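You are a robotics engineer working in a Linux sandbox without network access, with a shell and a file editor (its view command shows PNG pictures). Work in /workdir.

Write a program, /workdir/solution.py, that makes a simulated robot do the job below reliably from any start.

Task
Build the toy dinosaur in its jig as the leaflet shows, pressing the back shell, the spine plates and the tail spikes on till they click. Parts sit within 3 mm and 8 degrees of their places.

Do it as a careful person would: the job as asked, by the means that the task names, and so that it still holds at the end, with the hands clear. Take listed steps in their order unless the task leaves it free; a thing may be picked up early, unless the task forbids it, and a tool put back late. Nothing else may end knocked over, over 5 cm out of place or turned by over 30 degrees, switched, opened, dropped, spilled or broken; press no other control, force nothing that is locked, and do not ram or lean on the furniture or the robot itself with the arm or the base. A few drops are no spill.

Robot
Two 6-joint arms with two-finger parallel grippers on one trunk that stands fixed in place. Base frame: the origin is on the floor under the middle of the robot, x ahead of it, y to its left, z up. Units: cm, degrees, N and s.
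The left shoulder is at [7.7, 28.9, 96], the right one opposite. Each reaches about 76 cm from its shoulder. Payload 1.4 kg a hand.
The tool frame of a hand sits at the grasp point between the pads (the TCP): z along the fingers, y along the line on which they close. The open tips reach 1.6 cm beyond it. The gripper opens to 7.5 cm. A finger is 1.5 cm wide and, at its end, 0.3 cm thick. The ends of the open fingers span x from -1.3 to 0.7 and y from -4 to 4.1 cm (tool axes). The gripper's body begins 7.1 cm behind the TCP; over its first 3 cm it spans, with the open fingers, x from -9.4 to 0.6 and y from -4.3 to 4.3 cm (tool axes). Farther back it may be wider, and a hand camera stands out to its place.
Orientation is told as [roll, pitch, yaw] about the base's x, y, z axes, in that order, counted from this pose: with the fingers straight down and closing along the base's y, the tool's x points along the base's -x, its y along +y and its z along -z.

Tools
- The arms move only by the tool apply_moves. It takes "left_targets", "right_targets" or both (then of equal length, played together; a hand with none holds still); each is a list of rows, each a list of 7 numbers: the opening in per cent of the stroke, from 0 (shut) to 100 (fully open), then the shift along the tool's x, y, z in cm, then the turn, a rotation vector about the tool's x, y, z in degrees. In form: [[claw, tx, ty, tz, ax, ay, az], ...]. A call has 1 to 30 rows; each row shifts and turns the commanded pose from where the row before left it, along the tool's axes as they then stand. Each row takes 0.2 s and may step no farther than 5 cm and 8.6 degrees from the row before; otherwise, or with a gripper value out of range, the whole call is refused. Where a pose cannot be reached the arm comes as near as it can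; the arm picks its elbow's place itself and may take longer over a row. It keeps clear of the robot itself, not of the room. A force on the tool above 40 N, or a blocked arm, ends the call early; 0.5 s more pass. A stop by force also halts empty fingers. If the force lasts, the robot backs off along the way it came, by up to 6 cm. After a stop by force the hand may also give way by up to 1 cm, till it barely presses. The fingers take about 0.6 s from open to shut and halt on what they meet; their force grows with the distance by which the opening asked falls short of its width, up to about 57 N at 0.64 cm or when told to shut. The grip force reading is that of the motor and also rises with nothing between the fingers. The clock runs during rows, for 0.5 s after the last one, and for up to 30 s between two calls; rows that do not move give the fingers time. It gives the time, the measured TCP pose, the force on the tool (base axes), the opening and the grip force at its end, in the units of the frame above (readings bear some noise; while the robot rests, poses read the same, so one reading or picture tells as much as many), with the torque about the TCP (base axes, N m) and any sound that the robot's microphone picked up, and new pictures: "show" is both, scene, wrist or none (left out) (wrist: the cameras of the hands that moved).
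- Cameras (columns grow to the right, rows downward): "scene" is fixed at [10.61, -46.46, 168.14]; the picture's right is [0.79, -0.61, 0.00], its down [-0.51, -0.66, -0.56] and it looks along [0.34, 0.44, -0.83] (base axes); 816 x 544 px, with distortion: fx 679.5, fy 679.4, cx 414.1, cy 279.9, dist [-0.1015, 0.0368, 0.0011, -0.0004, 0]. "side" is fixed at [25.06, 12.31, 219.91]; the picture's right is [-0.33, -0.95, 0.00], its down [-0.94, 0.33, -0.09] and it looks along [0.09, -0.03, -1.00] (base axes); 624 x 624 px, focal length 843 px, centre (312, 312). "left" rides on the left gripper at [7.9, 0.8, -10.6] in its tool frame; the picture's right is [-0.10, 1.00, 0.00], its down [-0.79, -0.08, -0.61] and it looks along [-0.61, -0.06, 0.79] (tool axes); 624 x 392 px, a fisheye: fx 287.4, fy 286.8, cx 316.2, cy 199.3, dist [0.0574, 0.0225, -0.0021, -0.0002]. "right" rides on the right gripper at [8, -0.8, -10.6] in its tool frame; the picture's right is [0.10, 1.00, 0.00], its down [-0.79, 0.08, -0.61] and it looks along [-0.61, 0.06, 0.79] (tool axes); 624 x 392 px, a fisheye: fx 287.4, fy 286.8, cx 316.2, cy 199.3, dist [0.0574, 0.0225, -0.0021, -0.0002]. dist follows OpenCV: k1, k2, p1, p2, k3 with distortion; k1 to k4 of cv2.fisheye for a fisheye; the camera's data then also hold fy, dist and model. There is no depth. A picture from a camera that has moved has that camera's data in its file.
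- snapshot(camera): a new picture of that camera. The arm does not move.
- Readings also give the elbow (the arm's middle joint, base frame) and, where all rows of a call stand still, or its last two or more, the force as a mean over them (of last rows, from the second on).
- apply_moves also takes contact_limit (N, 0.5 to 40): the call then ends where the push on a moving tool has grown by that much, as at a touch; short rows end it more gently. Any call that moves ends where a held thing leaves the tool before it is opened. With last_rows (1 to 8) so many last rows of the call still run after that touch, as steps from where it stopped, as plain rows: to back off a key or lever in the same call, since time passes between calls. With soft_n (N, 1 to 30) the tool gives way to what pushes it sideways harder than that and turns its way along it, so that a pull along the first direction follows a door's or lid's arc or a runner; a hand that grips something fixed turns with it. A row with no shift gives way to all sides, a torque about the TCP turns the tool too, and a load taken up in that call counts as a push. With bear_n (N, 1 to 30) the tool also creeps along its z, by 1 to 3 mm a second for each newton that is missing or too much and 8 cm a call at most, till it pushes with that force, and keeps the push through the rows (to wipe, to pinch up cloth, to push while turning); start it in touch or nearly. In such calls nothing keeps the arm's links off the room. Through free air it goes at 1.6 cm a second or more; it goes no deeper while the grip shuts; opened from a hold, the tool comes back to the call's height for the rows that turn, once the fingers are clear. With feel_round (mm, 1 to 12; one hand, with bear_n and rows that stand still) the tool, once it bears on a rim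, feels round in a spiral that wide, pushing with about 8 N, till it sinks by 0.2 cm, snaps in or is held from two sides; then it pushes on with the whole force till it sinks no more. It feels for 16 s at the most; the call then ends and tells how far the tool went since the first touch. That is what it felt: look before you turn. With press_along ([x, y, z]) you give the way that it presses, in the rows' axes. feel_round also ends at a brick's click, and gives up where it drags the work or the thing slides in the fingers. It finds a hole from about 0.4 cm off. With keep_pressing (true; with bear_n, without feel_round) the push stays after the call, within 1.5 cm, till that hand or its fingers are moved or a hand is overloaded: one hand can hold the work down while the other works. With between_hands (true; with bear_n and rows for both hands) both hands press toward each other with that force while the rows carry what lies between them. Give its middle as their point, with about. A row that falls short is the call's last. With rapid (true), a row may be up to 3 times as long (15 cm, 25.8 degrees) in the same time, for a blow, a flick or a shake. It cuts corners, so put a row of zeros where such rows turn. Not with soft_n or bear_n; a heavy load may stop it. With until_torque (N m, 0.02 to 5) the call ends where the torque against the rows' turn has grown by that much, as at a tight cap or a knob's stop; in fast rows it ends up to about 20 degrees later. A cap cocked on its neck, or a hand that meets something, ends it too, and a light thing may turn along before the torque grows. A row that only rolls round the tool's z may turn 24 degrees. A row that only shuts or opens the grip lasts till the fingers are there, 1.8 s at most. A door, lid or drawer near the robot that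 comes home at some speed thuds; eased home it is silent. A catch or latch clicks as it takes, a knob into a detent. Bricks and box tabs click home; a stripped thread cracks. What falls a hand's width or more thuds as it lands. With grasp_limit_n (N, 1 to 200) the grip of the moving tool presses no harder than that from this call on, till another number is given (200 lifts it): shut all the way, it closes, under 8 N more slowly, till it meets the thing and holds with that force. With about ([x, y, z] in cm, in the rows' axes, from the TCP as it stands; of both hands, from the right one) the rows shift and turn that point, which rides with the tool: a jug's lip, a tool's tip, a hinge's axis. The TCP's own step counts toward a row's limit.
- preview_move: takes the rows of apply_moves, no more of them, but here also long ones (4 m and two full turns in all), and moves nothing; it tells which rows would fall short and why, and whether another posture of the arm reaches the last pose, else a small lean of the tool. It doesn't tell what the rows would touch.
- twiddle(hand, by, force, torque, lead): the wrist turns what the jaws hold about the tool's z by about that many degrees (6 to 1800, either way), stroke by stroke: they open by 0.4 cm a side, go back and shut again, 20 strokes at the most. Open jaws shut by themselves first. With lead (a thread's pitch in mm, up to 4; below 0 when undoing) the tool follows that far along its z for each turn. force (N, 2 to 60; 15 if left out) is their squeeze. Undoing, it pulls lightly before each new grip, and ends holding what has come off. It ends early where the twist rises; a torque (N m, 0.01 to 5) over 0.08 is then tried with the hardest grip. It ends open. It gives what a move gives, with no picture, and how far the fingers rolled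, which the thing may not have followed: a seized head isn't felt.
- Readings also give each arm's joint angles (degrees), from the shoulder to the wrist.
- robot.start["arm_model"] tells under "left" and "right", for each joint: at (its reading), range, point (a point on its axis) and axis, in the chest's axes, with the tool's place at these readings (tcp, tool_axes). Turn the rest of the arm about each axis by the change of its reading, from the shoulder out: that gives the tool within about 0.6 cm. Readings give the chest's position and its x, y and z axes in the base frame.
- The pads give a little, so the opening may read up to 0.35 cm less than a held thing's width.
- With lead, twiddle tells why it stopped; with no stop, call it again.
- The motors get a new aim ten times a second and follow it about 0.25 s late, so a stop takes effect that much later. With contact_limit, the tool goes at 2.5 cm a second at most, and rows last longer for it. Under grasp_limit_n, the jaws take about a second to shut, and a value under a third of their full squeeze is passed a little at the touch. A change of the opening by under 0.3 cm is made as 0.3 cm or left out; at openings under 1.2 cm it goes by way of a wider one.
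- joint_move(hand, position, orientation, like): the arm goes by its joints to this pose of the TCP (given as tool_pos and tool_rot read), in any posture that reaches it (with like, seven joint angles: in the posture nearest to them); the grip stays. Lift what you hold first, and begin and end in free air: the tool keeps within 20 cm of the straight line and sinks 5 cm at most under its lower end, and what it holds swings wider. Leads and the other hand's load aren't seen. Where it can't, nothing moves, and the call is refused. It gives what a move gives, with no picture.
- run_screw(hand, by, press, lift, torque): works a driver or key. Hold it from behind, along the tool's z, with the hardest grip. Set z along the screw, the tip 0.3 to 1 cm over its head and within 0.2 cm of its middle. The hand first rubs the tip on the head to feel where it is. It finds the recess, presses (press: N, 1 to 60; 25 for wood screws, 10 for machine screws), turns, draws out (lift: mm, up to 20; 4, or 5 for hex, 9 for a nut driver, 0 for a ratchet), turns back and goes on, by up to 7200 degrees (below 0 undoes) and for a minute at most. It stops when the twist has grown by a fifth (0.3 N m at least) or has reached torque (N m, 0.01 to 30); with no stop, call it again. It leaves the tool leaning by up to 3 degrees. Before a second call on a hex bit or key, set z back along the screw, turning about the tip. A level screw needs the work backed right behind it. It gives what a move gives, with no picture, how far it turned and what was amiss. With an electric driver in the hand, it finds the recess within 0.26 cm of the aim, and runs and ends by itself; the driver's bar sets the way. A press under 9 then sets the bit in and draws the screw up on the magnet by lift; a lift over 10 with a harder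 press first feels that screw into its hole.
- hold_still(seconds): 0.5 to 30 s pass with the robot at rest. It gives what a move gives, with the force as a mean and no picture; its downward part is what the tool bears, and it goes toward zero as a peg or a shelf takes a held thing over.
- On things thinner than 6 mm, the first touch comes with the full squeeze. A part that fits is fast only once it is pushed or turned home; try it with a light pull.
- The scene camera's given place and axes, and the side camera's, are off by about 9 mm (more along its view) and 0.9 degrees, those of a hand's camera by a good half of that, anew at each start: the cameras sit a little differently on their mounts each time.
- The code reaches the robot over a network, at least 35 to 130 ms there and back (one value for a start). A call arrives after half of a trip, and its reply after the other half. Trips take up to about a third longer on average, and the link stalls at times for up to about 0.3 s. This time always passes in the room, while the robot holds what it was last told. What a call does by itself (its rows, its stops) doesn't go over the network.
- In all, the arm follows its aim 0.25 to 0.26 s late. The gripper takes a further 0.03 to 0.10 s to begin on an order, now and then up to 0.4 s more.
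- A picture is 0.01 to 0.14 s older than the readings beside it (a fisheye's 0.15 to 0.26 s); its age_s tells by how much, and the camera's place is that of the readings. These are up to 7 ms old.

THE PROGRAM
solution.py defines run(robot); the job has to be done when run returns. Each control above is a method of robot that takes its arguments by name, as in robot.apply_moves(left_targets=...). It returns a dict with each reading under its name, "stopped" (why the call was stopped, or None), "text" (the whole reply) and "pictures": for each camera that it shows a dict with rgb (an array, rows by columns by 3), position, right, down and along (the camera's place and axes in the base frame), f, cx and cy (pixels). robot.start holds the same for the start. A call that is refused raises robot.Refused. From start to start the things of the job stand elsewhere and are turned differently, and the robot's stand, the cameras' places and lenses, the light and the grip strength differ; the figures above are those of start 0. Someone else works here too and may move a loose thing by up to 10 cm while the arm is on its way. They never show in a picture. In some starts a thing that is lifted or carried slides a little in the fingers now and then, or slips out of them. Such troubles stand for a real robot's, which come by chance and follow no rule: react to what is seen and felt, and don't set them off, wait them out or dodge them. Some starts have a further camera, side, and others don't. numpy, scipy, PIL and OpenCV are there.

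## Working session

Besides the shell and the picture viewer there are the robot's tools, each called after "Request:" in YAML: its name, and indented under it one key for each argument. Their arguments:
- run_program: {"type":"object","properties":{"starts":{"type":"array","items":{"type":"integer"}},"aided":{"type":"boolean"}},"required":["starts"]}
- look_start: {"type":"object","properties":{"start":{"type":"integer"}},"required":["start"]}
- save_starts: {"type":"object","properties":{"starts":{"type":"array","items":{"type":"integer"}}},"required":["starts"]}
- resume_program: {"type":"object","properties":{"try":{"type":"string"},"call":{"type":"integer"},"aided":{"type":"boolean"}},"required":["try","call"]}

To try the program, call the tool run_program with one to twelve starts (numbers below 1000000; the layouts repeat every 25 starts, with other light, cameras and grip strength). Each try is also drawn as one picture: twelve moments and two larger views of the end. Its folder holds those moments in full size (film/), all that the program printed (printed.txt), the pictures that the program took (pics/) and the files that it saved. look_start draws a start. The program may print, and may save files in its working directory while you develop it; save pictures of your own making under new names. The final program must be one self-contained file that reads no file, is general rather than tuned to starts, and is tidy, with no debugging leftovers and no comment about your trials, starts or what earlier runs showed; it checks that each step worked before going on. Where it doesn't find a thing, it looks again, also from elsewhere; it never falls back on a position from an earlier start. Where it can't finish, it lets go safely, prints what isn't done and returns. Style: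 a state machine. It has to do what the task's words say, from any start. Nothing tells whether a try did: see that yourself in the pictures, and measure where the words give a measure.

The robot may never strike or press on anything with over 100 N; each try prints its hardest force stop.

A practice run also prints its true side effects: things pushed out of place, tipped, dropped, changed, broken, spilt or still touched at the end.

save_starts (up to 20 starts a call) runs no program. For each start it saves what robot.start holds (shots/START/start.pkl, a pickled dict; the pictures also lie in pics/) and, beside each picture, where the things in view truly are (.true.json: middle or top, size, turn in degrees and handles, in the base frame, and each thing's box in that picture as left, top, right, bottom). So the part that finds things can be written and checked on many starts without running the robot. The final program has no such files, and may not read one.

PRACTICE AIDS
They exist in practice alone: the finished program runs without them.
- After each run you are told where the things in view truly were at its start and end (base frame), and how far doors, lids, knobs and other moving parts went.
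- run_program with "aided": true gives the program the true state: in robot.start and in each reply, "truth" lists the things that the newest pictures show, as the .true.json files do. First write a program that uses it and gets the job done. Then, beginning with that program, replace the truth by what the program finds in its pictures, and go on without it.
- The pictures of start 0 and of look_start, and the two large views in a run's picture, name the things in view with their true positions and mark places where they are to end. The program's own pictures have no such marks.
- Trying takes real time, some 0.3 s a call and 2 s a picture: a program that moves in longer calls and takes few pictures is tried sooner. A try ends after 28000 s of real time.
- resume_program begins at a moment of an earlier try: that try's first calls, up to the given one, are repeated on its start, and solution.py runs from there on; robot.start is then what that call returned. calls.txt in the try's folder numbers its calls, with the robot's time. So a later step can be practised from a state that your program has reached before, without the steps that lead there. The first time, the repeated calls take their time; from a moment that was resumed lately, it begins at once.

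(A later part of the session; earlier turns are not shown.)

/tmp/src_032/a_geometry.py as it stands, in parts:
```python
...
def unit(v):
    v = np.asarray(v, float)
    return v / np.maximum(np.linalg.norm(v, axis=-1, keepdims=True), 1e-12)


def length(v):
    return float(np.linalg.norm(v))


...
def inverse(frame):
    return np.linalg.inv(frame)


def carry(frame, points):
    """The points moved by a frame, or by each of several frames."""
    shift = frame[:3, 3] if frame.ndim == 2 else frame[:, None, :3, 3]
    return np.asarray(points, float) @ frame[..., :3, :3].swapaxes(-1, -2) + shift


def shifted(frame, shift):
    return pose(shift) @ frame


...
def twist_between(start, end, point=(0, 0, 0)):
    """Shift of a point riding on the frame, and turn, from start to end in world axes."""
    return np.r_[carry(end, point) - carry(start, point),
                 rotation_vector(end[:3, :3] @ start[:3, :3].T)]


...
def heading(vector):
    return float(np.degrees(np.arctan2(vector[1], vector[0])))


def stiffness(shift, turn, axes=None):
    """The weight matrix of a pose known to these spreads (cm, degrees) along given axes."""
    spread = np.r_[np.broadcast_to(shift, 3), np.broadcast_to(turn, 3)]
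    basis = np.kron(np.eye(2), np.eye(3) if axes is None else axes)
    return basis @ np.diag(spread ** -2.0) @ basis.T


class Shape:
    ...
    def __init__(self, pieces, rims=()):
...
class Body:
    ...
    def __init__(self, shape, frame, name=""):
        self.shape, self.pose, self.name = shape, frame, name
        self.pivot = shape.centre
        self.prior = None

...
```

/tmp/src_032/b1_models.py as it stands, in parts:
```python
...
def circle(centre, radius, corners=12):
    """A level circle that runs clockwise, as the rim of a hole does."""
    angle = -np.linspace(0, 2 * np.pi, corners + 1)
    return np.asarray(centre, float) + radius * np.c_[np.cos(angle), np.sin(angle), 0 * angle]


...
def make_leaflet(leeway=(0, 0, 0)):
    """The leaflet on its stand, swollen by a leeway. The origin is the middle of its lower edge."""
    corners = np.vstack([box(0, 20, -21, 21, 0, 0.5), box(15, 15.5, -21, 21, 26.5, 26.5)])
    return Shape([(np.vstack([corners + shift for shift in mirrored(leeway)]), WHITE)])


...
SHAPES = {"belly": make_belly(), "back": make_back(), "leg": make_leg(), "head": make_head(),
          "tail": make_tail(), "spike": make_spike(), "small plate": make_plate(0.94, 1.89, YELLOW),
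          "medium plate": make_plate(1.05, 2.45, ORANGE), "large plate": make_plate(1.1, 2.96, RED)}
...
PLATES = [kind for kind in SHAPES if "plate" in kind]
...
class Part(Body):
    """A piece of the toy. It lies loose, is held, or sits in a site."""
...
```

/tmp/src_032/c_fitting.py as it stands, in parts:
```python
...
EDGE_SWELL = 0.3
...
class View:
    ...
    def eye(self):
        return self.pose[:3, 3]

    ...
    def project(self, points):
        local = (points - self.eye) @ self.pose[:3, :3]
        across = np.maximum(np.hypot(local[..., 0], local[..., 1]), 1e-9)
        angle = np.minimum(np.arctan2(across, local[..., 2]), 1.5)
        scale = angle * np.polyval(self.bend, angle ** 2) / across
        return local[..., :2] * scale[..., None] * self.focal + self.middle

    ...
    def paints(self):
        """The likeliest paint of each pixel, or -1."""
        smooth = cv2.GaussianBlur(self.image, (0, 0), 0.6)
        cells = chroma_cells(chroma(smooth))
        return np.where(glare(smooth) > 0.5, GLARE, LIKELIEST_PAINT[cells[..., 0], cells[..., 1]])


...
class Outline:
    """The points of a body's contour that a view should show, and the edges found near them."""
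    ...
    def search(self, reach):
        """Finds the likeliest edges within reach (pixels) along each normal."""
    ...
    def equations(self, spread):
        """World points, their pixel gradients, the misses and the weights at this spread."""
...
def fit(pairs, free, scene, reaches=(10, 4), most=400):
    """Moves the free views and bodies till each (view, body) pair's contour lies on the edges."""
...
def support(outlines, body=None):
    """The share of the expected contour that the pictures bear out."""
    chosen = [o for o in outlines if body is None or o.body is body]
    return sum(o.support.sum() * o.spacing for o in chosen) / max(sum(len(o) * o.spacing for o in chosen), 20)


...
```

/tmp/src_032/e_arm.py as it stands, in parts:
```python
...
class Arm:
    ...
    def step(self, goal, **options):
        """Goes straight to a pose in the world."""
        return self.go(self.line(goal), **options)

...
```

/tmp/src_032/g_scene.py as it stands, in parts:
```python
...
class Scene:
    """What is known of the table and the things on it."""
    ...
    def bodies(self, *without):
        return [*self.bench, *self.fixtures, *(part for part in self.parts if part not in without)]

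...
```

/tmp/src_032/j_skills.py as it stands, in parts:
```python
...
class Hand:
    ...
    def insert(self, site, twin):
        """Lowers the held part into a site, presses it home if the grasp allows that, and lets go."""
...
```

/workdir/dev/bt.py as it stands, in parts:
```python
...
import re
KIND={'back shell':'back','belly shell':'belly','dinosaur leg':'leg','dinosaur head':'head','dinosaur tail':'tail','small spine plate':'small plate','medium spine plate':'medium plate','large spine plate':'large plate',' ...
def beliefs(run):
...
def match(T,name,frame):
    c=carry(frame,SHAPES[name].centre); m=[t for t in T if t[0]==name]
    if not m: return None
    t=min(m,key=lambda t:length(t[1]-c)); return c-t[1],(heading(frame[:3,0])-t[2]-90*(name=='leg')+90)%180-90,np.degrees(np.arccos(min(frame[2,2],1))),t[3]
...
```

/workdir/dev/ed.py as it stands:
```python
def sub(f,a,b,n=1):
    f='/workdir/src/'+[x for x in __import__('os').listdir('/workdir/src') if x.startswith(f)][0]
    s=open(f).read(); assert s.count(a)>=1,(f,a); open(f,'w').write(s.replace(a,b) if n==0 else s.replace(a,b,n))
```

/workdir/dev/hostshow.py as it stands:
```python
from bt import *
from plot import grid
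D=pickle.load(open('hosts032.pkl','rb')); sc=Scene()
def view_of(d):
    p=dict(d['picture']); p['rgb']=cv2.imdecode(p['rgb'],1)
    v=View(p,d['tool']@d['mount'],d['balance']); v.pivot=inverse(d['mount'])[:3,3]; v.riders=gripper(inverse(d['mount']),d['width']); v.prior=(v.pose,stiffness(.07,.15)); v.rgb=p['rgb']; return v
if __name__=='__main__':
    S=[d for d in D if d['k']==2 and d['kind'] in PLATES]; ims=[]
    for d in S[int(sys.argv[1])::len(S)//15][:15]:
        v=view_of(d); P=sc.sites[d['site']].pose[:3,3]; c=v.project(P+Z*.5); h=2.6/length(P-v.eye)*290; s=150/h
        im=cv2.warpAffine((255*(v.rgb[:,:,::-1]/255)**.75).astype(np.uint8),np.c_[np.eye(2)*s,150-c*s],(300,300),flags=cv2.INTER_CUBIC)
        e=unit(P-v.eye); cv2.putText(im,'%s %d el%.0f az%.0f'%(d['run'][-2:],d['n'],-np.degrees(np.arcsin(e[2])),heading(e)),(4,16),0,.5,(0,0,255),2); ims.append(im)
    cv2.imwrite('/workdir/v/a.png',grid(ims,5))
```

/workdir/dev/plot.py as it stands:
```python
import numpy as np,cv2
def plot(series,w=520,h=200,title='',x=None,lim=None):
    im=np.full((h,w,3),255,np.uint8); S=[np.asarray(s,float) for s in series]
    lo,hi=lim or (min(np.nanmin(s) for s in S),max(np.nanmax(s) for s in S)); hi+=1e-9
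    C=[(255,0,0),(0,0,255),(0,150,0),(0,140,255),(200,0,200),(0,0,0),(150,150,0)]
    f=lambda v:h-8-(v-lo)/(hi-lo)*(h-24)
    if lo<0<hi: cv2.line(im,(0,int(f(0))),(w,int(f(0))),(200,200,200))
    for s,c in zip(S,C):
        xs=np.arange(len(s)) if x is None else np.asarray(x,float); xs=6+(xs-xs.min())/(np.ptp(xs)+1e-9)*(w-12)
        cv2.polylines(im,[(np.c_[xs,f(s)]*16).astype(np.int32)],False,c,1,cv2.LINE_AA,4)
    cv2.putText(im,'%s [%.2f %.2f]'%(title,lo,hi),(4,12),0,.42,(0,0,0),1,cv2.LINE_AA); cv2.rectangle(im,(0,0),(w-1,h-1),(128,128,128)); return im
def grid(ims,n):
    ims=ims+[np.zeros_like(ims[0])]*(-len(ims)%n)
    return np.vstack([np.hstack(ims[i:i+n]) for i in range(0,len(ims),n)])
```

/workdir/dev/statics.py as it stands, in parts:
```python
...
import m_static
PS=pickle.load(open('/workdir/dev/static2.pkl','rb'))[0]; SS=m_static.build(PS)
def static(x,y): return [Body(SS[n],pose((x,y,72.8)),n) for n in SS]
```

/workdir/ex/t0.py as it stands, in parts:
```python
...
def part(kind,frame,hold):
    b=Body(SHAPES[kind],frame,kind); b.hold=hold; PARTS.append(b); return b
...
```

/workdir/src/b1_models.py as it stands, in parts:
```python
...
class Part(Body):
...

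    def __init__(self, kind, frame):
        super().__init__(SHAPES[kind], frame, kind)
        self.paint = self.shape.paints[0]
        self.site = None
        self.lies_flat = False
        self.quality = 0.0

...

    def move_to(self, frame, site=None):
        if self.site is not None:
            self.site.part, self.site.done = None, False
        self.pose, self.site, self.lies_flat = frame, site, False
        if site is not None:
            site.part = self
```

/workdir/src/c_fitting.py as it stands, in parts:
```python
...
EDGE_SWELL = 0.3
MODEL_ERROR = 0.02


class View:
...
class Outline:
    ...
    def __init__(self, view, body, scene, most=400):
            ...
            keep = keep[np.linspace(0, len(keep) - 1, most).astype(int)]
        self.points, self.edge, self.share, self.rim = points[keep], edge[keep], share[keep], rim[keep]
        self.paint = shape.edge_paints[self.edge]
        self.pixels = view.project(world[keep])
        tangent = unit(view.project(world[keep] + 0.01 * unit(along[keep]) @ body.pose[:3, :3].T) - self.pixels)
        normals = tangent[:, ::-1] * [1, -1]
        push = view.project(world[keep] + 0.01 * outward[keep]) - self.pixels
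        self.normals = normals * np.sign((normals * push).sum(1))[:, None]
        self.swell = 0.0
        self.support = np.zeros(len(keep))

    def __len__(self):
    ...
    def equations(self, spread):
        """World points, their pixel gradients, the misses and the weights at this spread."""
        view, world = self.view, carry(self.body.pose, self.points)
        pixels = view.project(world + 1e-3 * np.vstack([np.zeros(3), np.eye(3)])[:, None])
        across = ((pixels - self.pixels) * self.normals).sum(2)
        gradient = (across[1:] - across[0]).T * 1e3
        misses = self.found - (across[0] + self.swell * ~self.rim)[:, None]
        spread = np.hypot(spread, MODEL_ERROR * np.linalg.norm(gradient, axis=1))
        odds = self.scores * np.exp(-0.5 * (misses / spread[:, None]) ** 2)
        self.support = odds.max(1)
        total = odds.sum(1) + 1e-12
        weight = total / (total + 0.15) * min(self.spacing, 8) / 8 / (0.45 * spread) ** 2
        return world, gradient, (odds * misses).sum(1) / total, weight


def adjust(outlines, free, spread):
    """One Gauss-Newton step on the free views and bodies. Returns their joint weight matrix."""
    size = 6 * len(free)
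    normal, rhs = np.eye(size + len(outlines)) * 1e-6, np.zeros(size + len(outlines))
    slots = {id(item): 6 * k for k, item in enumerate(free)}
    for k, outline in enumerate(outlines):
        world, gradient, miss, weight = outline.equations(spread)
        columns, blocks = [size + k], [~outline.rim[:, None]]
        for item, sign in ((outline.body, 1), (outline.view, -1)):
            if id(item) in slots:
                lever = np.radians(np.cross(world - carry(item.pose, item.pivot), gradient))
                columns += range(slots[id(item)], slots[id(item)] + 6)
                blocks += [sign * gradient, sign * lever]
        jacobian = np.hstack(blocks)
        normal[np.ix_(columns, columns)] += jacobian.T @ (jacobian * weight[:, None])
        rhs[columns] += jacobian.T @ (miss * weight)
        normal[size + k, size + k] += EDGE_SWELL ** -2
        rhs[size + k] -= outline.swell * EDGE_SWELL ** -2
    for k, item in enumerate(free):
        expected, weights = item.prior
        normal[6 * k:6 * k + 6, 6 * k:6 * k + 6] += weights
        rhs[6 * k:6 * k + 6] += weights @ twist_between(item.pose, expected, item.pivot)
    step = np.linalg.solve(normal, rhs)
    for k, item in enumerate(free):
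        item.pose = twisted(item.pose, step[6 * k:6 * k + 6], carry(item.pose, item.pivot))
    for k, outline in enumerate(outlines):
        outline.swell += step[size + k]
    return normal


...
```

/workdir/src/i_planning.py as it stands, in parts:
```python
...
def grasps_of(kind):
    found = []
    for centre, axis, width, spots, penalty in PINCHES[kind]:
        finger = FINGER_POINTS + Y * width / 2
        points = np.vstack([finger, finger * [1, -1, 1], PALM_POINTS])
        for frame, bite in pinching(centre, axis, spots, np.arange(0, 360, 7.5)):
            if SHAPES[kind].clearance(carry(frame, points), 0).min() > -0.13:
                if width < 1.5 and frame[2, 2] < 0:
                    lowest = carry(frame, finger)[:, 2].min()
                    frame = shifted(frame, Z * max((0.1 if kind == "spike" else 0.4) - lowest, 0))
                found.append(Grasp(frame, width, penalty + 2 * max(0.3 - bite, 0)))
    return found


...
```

View /workdir/v/a.png

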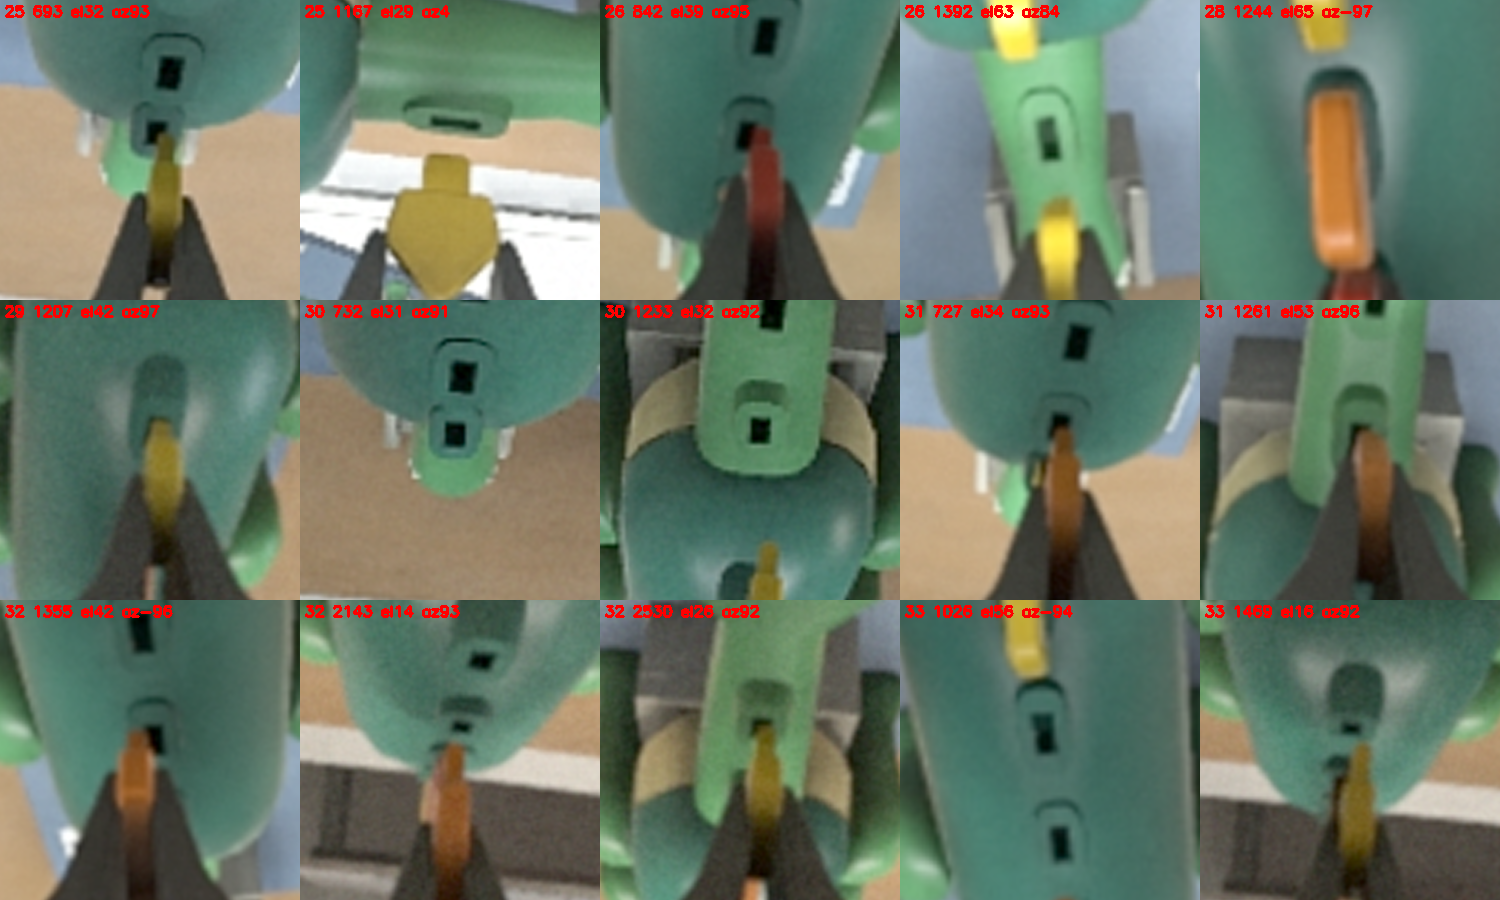

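```bash
cd /workdir && sed -n '/^class Body/,$p' src/a_geometry.py; sed -n '/^class Outline/,$p' src/c_fitting.py | sed -n '26,32p'; cat src/b0_paints.py | grep -v '^$'; grep -n "def stiffness" -A6 src/a_geometry.py; head -8 dev/lib.py
```

```text
class Body:
    """A shape at a pose. Fitting moves it about its pivot, held by its prior."""

    def __init__(self, shape, frame, name=""):
        self.shape, self.pose, self.name = shape, frame, name
        self.pivot = shape.centre
        self.prior = None

    @property
    def centre(self):
        return carry(self.pose, self.shape.centre)
        keep = keep[self._visible(world[keep], outward[keep], rim[keep], shape.edge_paints[edge[keep]], scene)]
        if len(keep) > most:
            self.spacing *= len(keep) / most
            keep = keep[np.linspace(0, len(keep) - 1, most).astype(int)]
        self.points, self.edge, self.share, self.rim = points[keep], edge[keep], share[keep], rim[keep]
        self.paint = shape.edge_paints[self.edge]
        self.pixels = view.project(world[keep])
# ---------------------------------------------------------------- colours
MAT, BLUE, WHITE, GREEN, TEAL, CREAM, YELLOW, ORANGE, RED, DARK, GLARE = range(11)
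# Per paint, the corners of the region of log(red / green), log(blue / green) that it shows in any light.
PAINT_REGIONS = [
    [(0.15, -0.17), (0.21, -0.22), (0.23, -0.3), (0.17, -0.26)], [(-0.18, 0.23), (-0.15, 0.13), (-0.05, 0.08)],
    [(-0.03, 0.03), (0.05, -0.08), (0, -0.05)], [(-0.2, -0.17), (-0.55, -0.42), (-0.75, -0.75), (-0.11, -0.42)],
    [(-0.2, -0.02), (-0.8, -0.11), (-0.8, -0.17), (-0.22, -0.13)], [(-0.01, -0.12), (0.05, -0.5), (0.16, -0.47)],
    [(0.11, -0.5), (0.15, -0.5), (0.19, -1.45), (0.13, -1.45)], [(0.32, -0.26), (0.48, -0.42), (0.6, -1), (0.48, -0.8)],
    [(0.35, -0.02), (1.15, -0.04), (1.15, -0.16)], [(-0.04, 0.06), (0.05, -0.06), (0, 0)]]
MAT_CHROMA = np.array([0.2, -0.24])
def chroma(rgb):
    logs = np.log(np.maximum(rgb, 0) + 10.0)
    return logs[..., ::2] - logs[..., 1:2]
def chroma_cells(values):
    return np.clip(np.asarray(values) * 100 + 150.5, 0, 300).astype(np.int32)
def make_paint_table(regions):
    table = []
    for corners in regions:
        outside = cv2.fillConvexPoly(np.ones((301, 301), np.uint8), cv2.convexHull(chroma_cells(corners)), 0)
        table.append(np.exp(-0.5 * (ndimage.distance_transform_edt(outside.T) / 4.5) ** 2))
    return np.array(table, np.float32)
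PAINT_TABLE = make_paint_table(PAINT_REGIONS)
SHEEN_TABLE = make_paint_table([corners + [(0.03, 0)] * (paint in (GREEN, TEAL)) for paint, corners in enumerate(PAINT_REGIONS)])
LIKELIEST_PAINT = np.where(PAINT_TABLE.max(0) > 0.1, PAINT_TABLE.argmax(0), -1).astype(np.int8)
def glare(rgb):
    """How nearly colours are burnt out, as white and cream can be, from 0 to 1."""
    return np.clip((np.minimum(rgb[..., 0], rgb[..., 1]) - 228) / 14, 0, 1) * (rgb[..., 2] > 190)
def paint_match(rgb, paint, sheen=0.0):
    """How well colours suit a paint, from 0 to 1. Glossy paint turns grey where it is seen aslant."""
    cells = chroma_cells(chroma(rgb))
    match = PAINT_TABLE[paint, cells[..., 0], cells[..., 1]]
    if sheen:
        match = np.maximum(match, sheen * SHEEN_TABLE[paint, cells[..., 0], cells[..., 1]] * (rgb.mean(-1) < 150))
    match = np.maximum(match, glare(rgb) * ((paint == WHITE) | (paint == CREAM)))
    return np.where(paint == DARK, match * np.clip((135 - rgb.mean(-1)) / 40, 0, 1), match)
103:def stiffness(shift, turn, axes=None):
104-    """The weight matrix of a pose known to these spreads (cm, degrees) along given axes."""
105-    spread = np.r_[np.broadcast_to(shift, 3), np.broadcast_to(turn, 3)]
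106-    basis = np.kron(np.eye(2), np.eye(3) if axes is None else axes)
107-    return basis @ np.diag(spread ** -2.0) @ basis.T
108-
109-
import sys,glob,pickle,os,json,time
sys.path.insert(0,'/workdir')
os.environ.setdefault('OMP_NUM_THREADS','1'); os.environ.setdefault('OPENBLAS_NUM_THREADS','1')
for _f in sorted(glob.glob('/workdir/src/*.py')): exec(compile(open(_f).read(),_f,'exec'))
from mont import mont
np.set_printoptions(precision=3,suppress=True,linewidth=170)
def campose(p):
    u,_,v=np.linalg.svd(np.array([p['right'],p['down'],p['along']]).T); return pose(p['position'],u@v)
```

```bash
cd /workdir && cat > /tmp/e1.py <<'E'
import sys; sys.path.insert(0,'/workdir/dev')
from ed import sub
sub('i','lowest = carry(frame, finger)[:, 2].min()','lowest = carry(frame, finger[finger[:, 2] > 1])[:, 2].min()')
sub('a','''    @property
    def centre(self):
        return carry(self.pose, self.shape.centre)''','''    @property
    def centre(self):
        return carry(self.pose, self.shape.centre)

    @property
    def root(self):
        """The body that this one moves with."""
        return self''')
sub('b1','''    def __init__(self, kind, frame):
        super().__init__(SHAPES[kind], frame, kind)
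        self.paint = self.shape.paints[0]
        self.site = None
''','''    def __init__(self, kind, frame):
        self.site = None
        super().__init__(SHAPES[kind], frame, kind)
        self.paint = self.shape.paints[0]
''')
sub('b1','''    def move_to(self, frame, site=None):''','''    @property
    def root(self):
        return self.site.host.part.root if self.fixed and self.site.snaps else self

    @property
    def pose(self):
        return self.own_pose if self.root is self else self.site.pose

    @pose.setter
    def pose(self, frame):
        self.own_pose = frame

    def move_to(self, frame, site=None):''')
sub('c','for item, sign in ((outline.body, 1), (outline.view, -1)):','for item, sign in ((outline.body.root, 1), (outline.view, -1)):')
sub('c','weight = total / (total + 0.15) * min(self.spacing, 8) / 8 / (0.45 * spread) ** 2','weight = total / (total + 0.15) * min(self.spacing, 8) / 8 / (0.45 * spread) ** 2 * self.trust')
sub('c','''        self.swell = 0.0
''','''        self.swell = 0.0
        self.trust = np.where(self.rim, RIM_TRUST if isinstance(body, Part) else 1, 1)
''')
sub('c','MODEL_ERROR = 0.02\n','MODEL_ERROR = 0.02\nRIM_TRUST = 1\n')
E
python3 /tmp/e1.py; cd dev; cat > t_host.py <<'E'
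from hostshow import *
import hostshow, lib
def scene_of(d):
    sc=Scene(); sc.leaflet.pose=d['leaflet']; sc.leaflet.shape=make_leaflet((.6,.6,0))
    for (name,frame,held,sname,fixed),(_,after,*_r),k in zip(d['before'],d['after'],d['sites']):
        p=Part(name,after if held or _r[0] else frame); sc.parts.append(p)
        if k is not None and not _r[0]: p.move_to(frame,sc.sites[k]); sc.sites[k].done=fixed
    return sc
def err(d,sc):
    site=sc.sites[d['site']]; h=site.host.part; m=match(d['truth'],h.name,h.pose)
    if m is None or m[3]>4: return None
    lever=site.pose[1,3]-h.centre[1]
    return np.r_[10*(m[0][0]-np.radians(m[1])*lever+(site.pose[0,3]-h.centre[0]+lever*np.tan(np.radians((heading(h.pose[:3,0]))%180-90)))),10*m[0][1]]
def run(variant,S):
    R=[]
    for d in S:
        sc=scene_of(d); v=view_of(d); site=sc.sites[d['site']]; q=variant(d,sc,v,site.host.part); e=err(d,sc)
        if e is None: continue
        shift=10*twist_between(d['tool'],v.pose@inverse(d['mount']))[:2]
        R.append((np.degrees(np.arcsin(unit(v.eye-site.pose[:3,3])[2])),site.host.name=='back shell',*e,*shift,q,d['n']))
    return np.array(R)
def report(name,R):
    o=[name]
    for back in (1,0):
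      for lo,hi in ((0,25),(25,40),(40,90)):
        m=(R[:,0]>lo)&(R[:,0]<=hi)&(R[:,1]==back)
        if m.sum(): e=R[m,2:4]; o.append('%s%d(%d) x%.1f±%.1f y%.1f±%.1f'%('HB'[back],hi,m.sum(),e[:,0].mean(),e[:,0].std(),e[:,1].mean(),e[:,1].std()))
    print(*o,'bad',(np.abs(R[:,2:4]).max(1)>2).sum(),'q%.2f'%R[:,6].mean(),sep=' | ',flush=True)
def v0(d,sc,v,h):
    h.root.pose=[p for p in d['after'] if p[0]==h.root.name][0][1]; return 0
def make(rim=1,z=.03,starts=(0,),reaches=(10,5),roll=6,ys=.15):
    def variant(d,sc,v,h):
        lib.RIM_TRUST=rim; root=h.root; bodies=sc.bodies(); group=[p for p in sc.parts if p.root is root]; fits=[]
        seat=sc.steps[0][0].local@(np.eye(4) if root.name=='belly' else root.site.local)
        root.prior=(seat,stiffness([.08,ys,z],[.4,1,1]) if root.name=='belly' else stiffness([.15,ys+.03,z],[.7,roll,2.5]))
        for y in starts:
            root.pose=shifted(seat,Y*y); fits.append((support(fit([(v,p) for p in group],[root],bodies,reaches)),root.pose))
        q,root.pose=max(fits,key=lambda f:f[0])
        fit([(v,p) for p in sc.bench+group],[v,root],bodies,(4,3)); return q
    return variant
S=[d for d in D if d['kind'] in PLATES and ('| back' in d['text'] or '| tail' in d['text'] or '| head' in d['text']) and len(d['before'])==len(d['sites'])]
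if __name__=='__main__':
    print(len(S)); S=S[::2]
    for a in sys.argv[1:]: report(a,run(eval(a),S))
E
(python3 t_host.py v0 "make()" "make(rim=4)" > /tmp/p1.txt 2>&1 & python3 t_host.py "make(rim=10)" "make(rim=4,z=.08)" "make(rim=4,starts=(0,-.2,.2),reaches=(6,4))" > /tmp/p2.txt 2>&1; wait); cat /tmp/p1.txt /tmp/p2.txt
```

```text
359
v0 | B25(19) x-0.1±1.1 y1.1±1.1 | B40(34) x-1.3±1.2 y-0.0±2.1 | B90(68) x0.0±0.7 y1.1±1.9 | H25(2) x0.0±0.2 y1.0±0.0 | H40(22) x0.3±1.7 y1.2±1.9 | H90(24) x-0.2±0.8 y-0.2±0.7 | bad | 66 | q0.00
make() | B25(19) x0.3±0.3 y-0.6±1.0 | B40(40) x0.1±0.4 y-0.4±1.2 | B90(62) x0.1±0.3 y0.2±0.7 | H25(2) x0.1±0.2 y-0.3±0.2 | H40(22) x-0.0±0.7 y0.2±0.9 | H90(24) x-0.1±0.4 y-0.3±0.6 | bad | 8 | q0.62
make(rim=4) | B25(19) x0.2±0.3 y-0.8±1.2 | B40(40) x0.1±0.4 y-0.5±1.4 | B90(62) x0.1±0.3 y0.3±0.7 | H25(2) x0.1±0.2 y-0.3±0.2 | H40(22) x-0.6±1.7 y0.3±1.0 | H90(24) x-0.1±0.4 y-0.3±0.6 | bad | 16 | q0.62
359
make(rim=10) | B25(19) x0.2±0.3 y-1.5±1.8 | B40(38) x0.1±0.5 y-0.4±2.5 | B90(64) x0.2±0.4 y0.8±1.7 | H25(2) x0.1±0.2 y-0.3±0.2 | H40(22) x-1.3±2.7 y0.2±1.0 | H90(24) x-0.1±0.4 y-0.3±0.6 | bad | 44 | q0.60
make(rim=4,z=.08) | B25(19) x0.3±0.3 y-1.3±1.6 | B40(40) x0.2±0.4 y-0.7±2.3 | B90(62) x0.2±0.3 y0.4±1.3 | H25(2) x0.1±0.2 y-0.5±0.2 | H40(22) x-0.6±1.5 y0.2±1.0 | H90(24) x-0.1±0.4 y-0.4±0.6 | bad | 41 | q0.62
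make(rim=4,starts=(0,-.2,.2),reaches=(6,4)) | B25(19) x0.2±0.3 y-1.0±1.4 | B40(40) x0.1±0.4 y-0.5±1.5 | B90(62) x0.1±0.3 y0.3±0.7 | H25(2) x0.1±0.2 y-0.3±0.2 | H40(22) x-0.1±0.8 y0.3±1.1 | H90(24) x-0.1±0.4 y-0.3±0.6 | bad | 15 | q0.63
```

```bash
cd /workdir/dev && cat > t_x.py <<'E'
from t_host import *
var=eval(sys.argv[1]); ims=[]
for d in S[::2]:
    sc=scene_of(d); v=view_of(d); site=sc.sites[d['site']]; var(d,sc,v,site.host.part); e=err(d,sc)
    if e is None or np.abs(e).max()<float(sys.argv[2]): continue
    P=site.pose[:3,3]; c=v.project(P); h=3.4/length(P-v.eye)*290; s=180/h
    im=cv2.warpAffine((255*(v.rgb[:,:,::-1]/255)**.75).astype(np.uint8),np.c_[np.eye(2)*s,180-c*s],(360,360),flags=cv2.INTER_CUBIC)
    for p in sc.parts:
        if p.root is site.host.part.root:
            o=Outline(v,p,sc.bodies())
            if len(o):
                o.search(3); o.equations(.8)
                for q,u in zip(o.pixels,o.support): cv2.circle(im,tuple(((q-c)*s+180).round().astype(int).tolist()),1,(0,255,255) if u>.4 else (0,0,255),-1)
    u=unit(P-v.eye); cv2.putText(im,'%s %d el%.0f e%.1f %.1f'%(d['run'][-2:],d['n'],-np.degrees(np.arcsin(u[2])),*e),(4,16),0,.5,(255,255,255),2); ims.append(im)
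    if len(ims)>=24: break
cv2.imwrite('/workdir/v/a.png',grid(ims[::len(ims)//8 or 1][:8],4))
E
python3 t_x.py "make(rim=10)" 2.2
```

```text
(no output)
```

View /workdir/v/a.png

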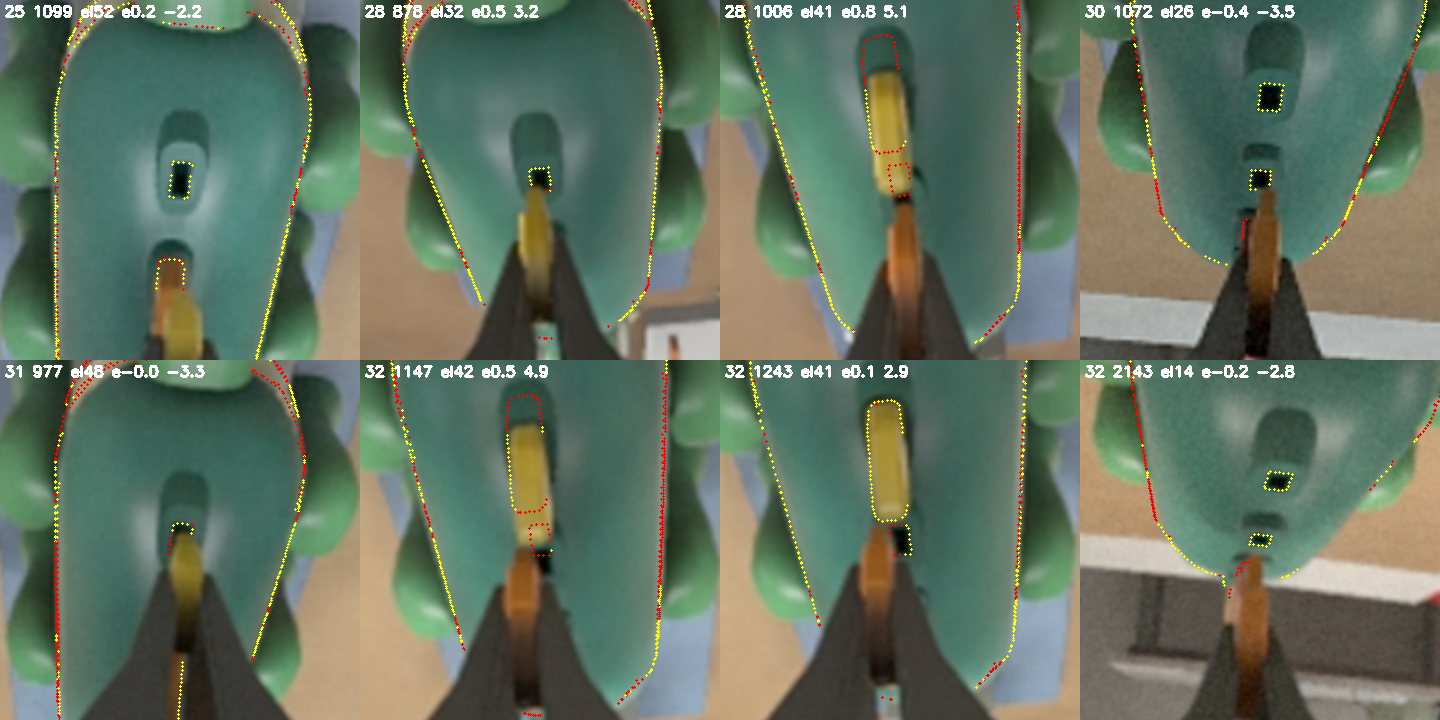

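```bash
cd /workdir && cat > /tmp/e1.py <<'E'
import sys; sys.path.insert(0,'/workdir/dev')
from ed import sub
sub('c','''        self.swell = 0.0
''','''        self.swell = np.zeros(2)  # pixels by which the silhouette and the rims seem to lie outward
''')
sub('c','(across[0] + self.swell * ~self.rim)[:, None]','(across[0] + self.swell[self.rim * 1])[:, None]')
sub('c','normal, rhs = np.eye(size + len(outlines)) * 1e-6, np.zeros(size + len(outlines))','normal, rhs = np.eye(size + 2 * len(outlines)) * 1e-6, np.zeros(size + 2 * len(outlines))')
sub('c','''        columns, blocks = [size + k], [~outline.rim[:, None]]
''','''        swells = [size + 2 * k, size + 2 * k + 1]
        columns, blocks = list(swells), [np.c_[~outline.rim, outline.rim]]
''')
sub('c','''        normal[size + k, size + k] += EDGE_SWELL ** -2
        rhs[size + k] -= outline.swell * EDGE_SWELL ** -2
''','''        normal[swells, swells] += EDGE_SWELL ** -2
        rhs[swells] -= outline.swell * EDGE_SWELL ** -2
''')
sub('c','''    for k, outline in enumerate(outlines):
        outline.swell += step[size + k]
''','''    for outline, change in zip(outlines, step[size:].reshape(-1, 2)):
        outline.swell += change
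''')
sub('c','EDGE_SWELL = 0.3','EDGE_SWELL = np.array([0.3, 0.5])')
E
python3 /tmp/e1.py; cd dev; cat >> t_host.py <<'E'
E
sed -i 's/        fit(\[(v,p) for p in sc.bench+group\],\[v,root\],bodies,(4,3)); return q/        O=fit([(v,p) for p in sc.bench+group],[v,root],bodies,(4,3)); SW.extend(np.r_[o.swell,o.body.name=="back"] for o in O if o.body is h and o.rim.sum()>8); ZZ.append((root.name=="belly",10*twist_between(seat,root.pose,sc.sites[d["site"]].local[:3,3])[2])); return q/; s/^def v0/SW=[]; ZZ=[]\ndef v0/; s/^    print(\*o,/    Z_=np.array(ZZ); o.append("sw %s z %.2f %.2f"%(np.mean(SW,0)[:2].round(2),Z_[Z_[:,0]==1,1].mean(),Z_[Z_[:,0]==0,1].mean())) if SW else 0; SW.clear(); ZZ.clear()\n    print(*o,/' t_host.py; (python3 t_host.py "make()" "make(rim=4,starts=(0,-.2,.2),reaches=(6,4))" > /tmp/p1.txt 2>&1 & python3 t_host.py "make(rim=4,z=.01)" "make(rim=1,z=.01,starts=(0,-.2,.2),reaches=(6,4))" > /tmp/p2.txt 2>&1; wait); cat /tmp/p1.txt /tmp/p2.txt
```

```text
359
make() | B25(19) x0.3±0.3 y-0.6±1.1 | B40(40) x0.1±0.4 y-0.3±1.2 | B90(62) x0.1±0.3 y0.3±0.8 | H25(2) x0.1±0.2 y-0.3±0.2 | H40(22) x-0.1±0.7 y0.2±0.9 | H90(24) x-0.0±0.4 y-0.4±0.6 | sw [0.25 0.2 ] z 0.66 0.09 | bad | 7 | q0.62
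make(rim=4,starts=(0,-.2,.2),reaches=(6,4)) | B25(19) x0.2±0.4 y-1.0±1.4 | B40(40) x0.1±0.4 y-0.4±1.4 | B90(62) x0.1±0.3 y0.3±0.8 | H25(2) x0.1±0.2 y-0.3±0.2 | H40(22) x-0.1±0.8 y0.2±0.9 | H90(24) x-0.0±0.4 y-0.4±0.5 | sw [0.21 0.22] z 0.78 0.12 | bad | 13 | q0.63
359
make(rim=4,z=.01) | B25(19) x0.2±0.3 y-0.4±0.9 | B40(40) x0.1±0.4 y-0.1±1.1 | B90(62) x0.1±0.3 y0.2±0.8 | H25(2) x0.1±0.2 y0.0±0.2 | H40(22) x-0.3±1.5 y0.3±1.1 | H90(24) x-0.0±0.4 y-0.3±0.6 | sw [0.29 0.21] z 0.27 0.05 | bad | 5 | q0.62
make(rim=1,z=.01,starts=(0,-.2,.2),reaches=(6,4)) | B25(19) x0.3±0.3 y-0.3±0.9 | B40(39) x0.1±0.4 y-0.1±1.0 | B90(63) x0.1±0.3 y0.3±0.7 | H25(2) x0.1±0.2 y-0.0±0.2 | H40(22) x0.1±0.7 y0.2±0.9 | H90(24) x-0.0±0.4 y-0.4±0.6 | sw [0.33 0.19] z 0.23 0.01 | bad | 2 | q0.62
```

```bash
cd /workdir && wc -l src/*.py
```

```text
   203 src/a_geometry.py
    50 src/b0_paints.py
   241 src/b1_models.py
    55 src/b2_leaflet.py
   276 src/c_fitting.py
    89 src/d_kinematics.py
   252 src/e_arm.py
   149 src/f_routes.py
   200 src/g_scene.py
   132 src/h_finding.py
   267 src/i_planning.py
   347 src/j_skills.py
   180 src/k_builder.py
  2441 total
```

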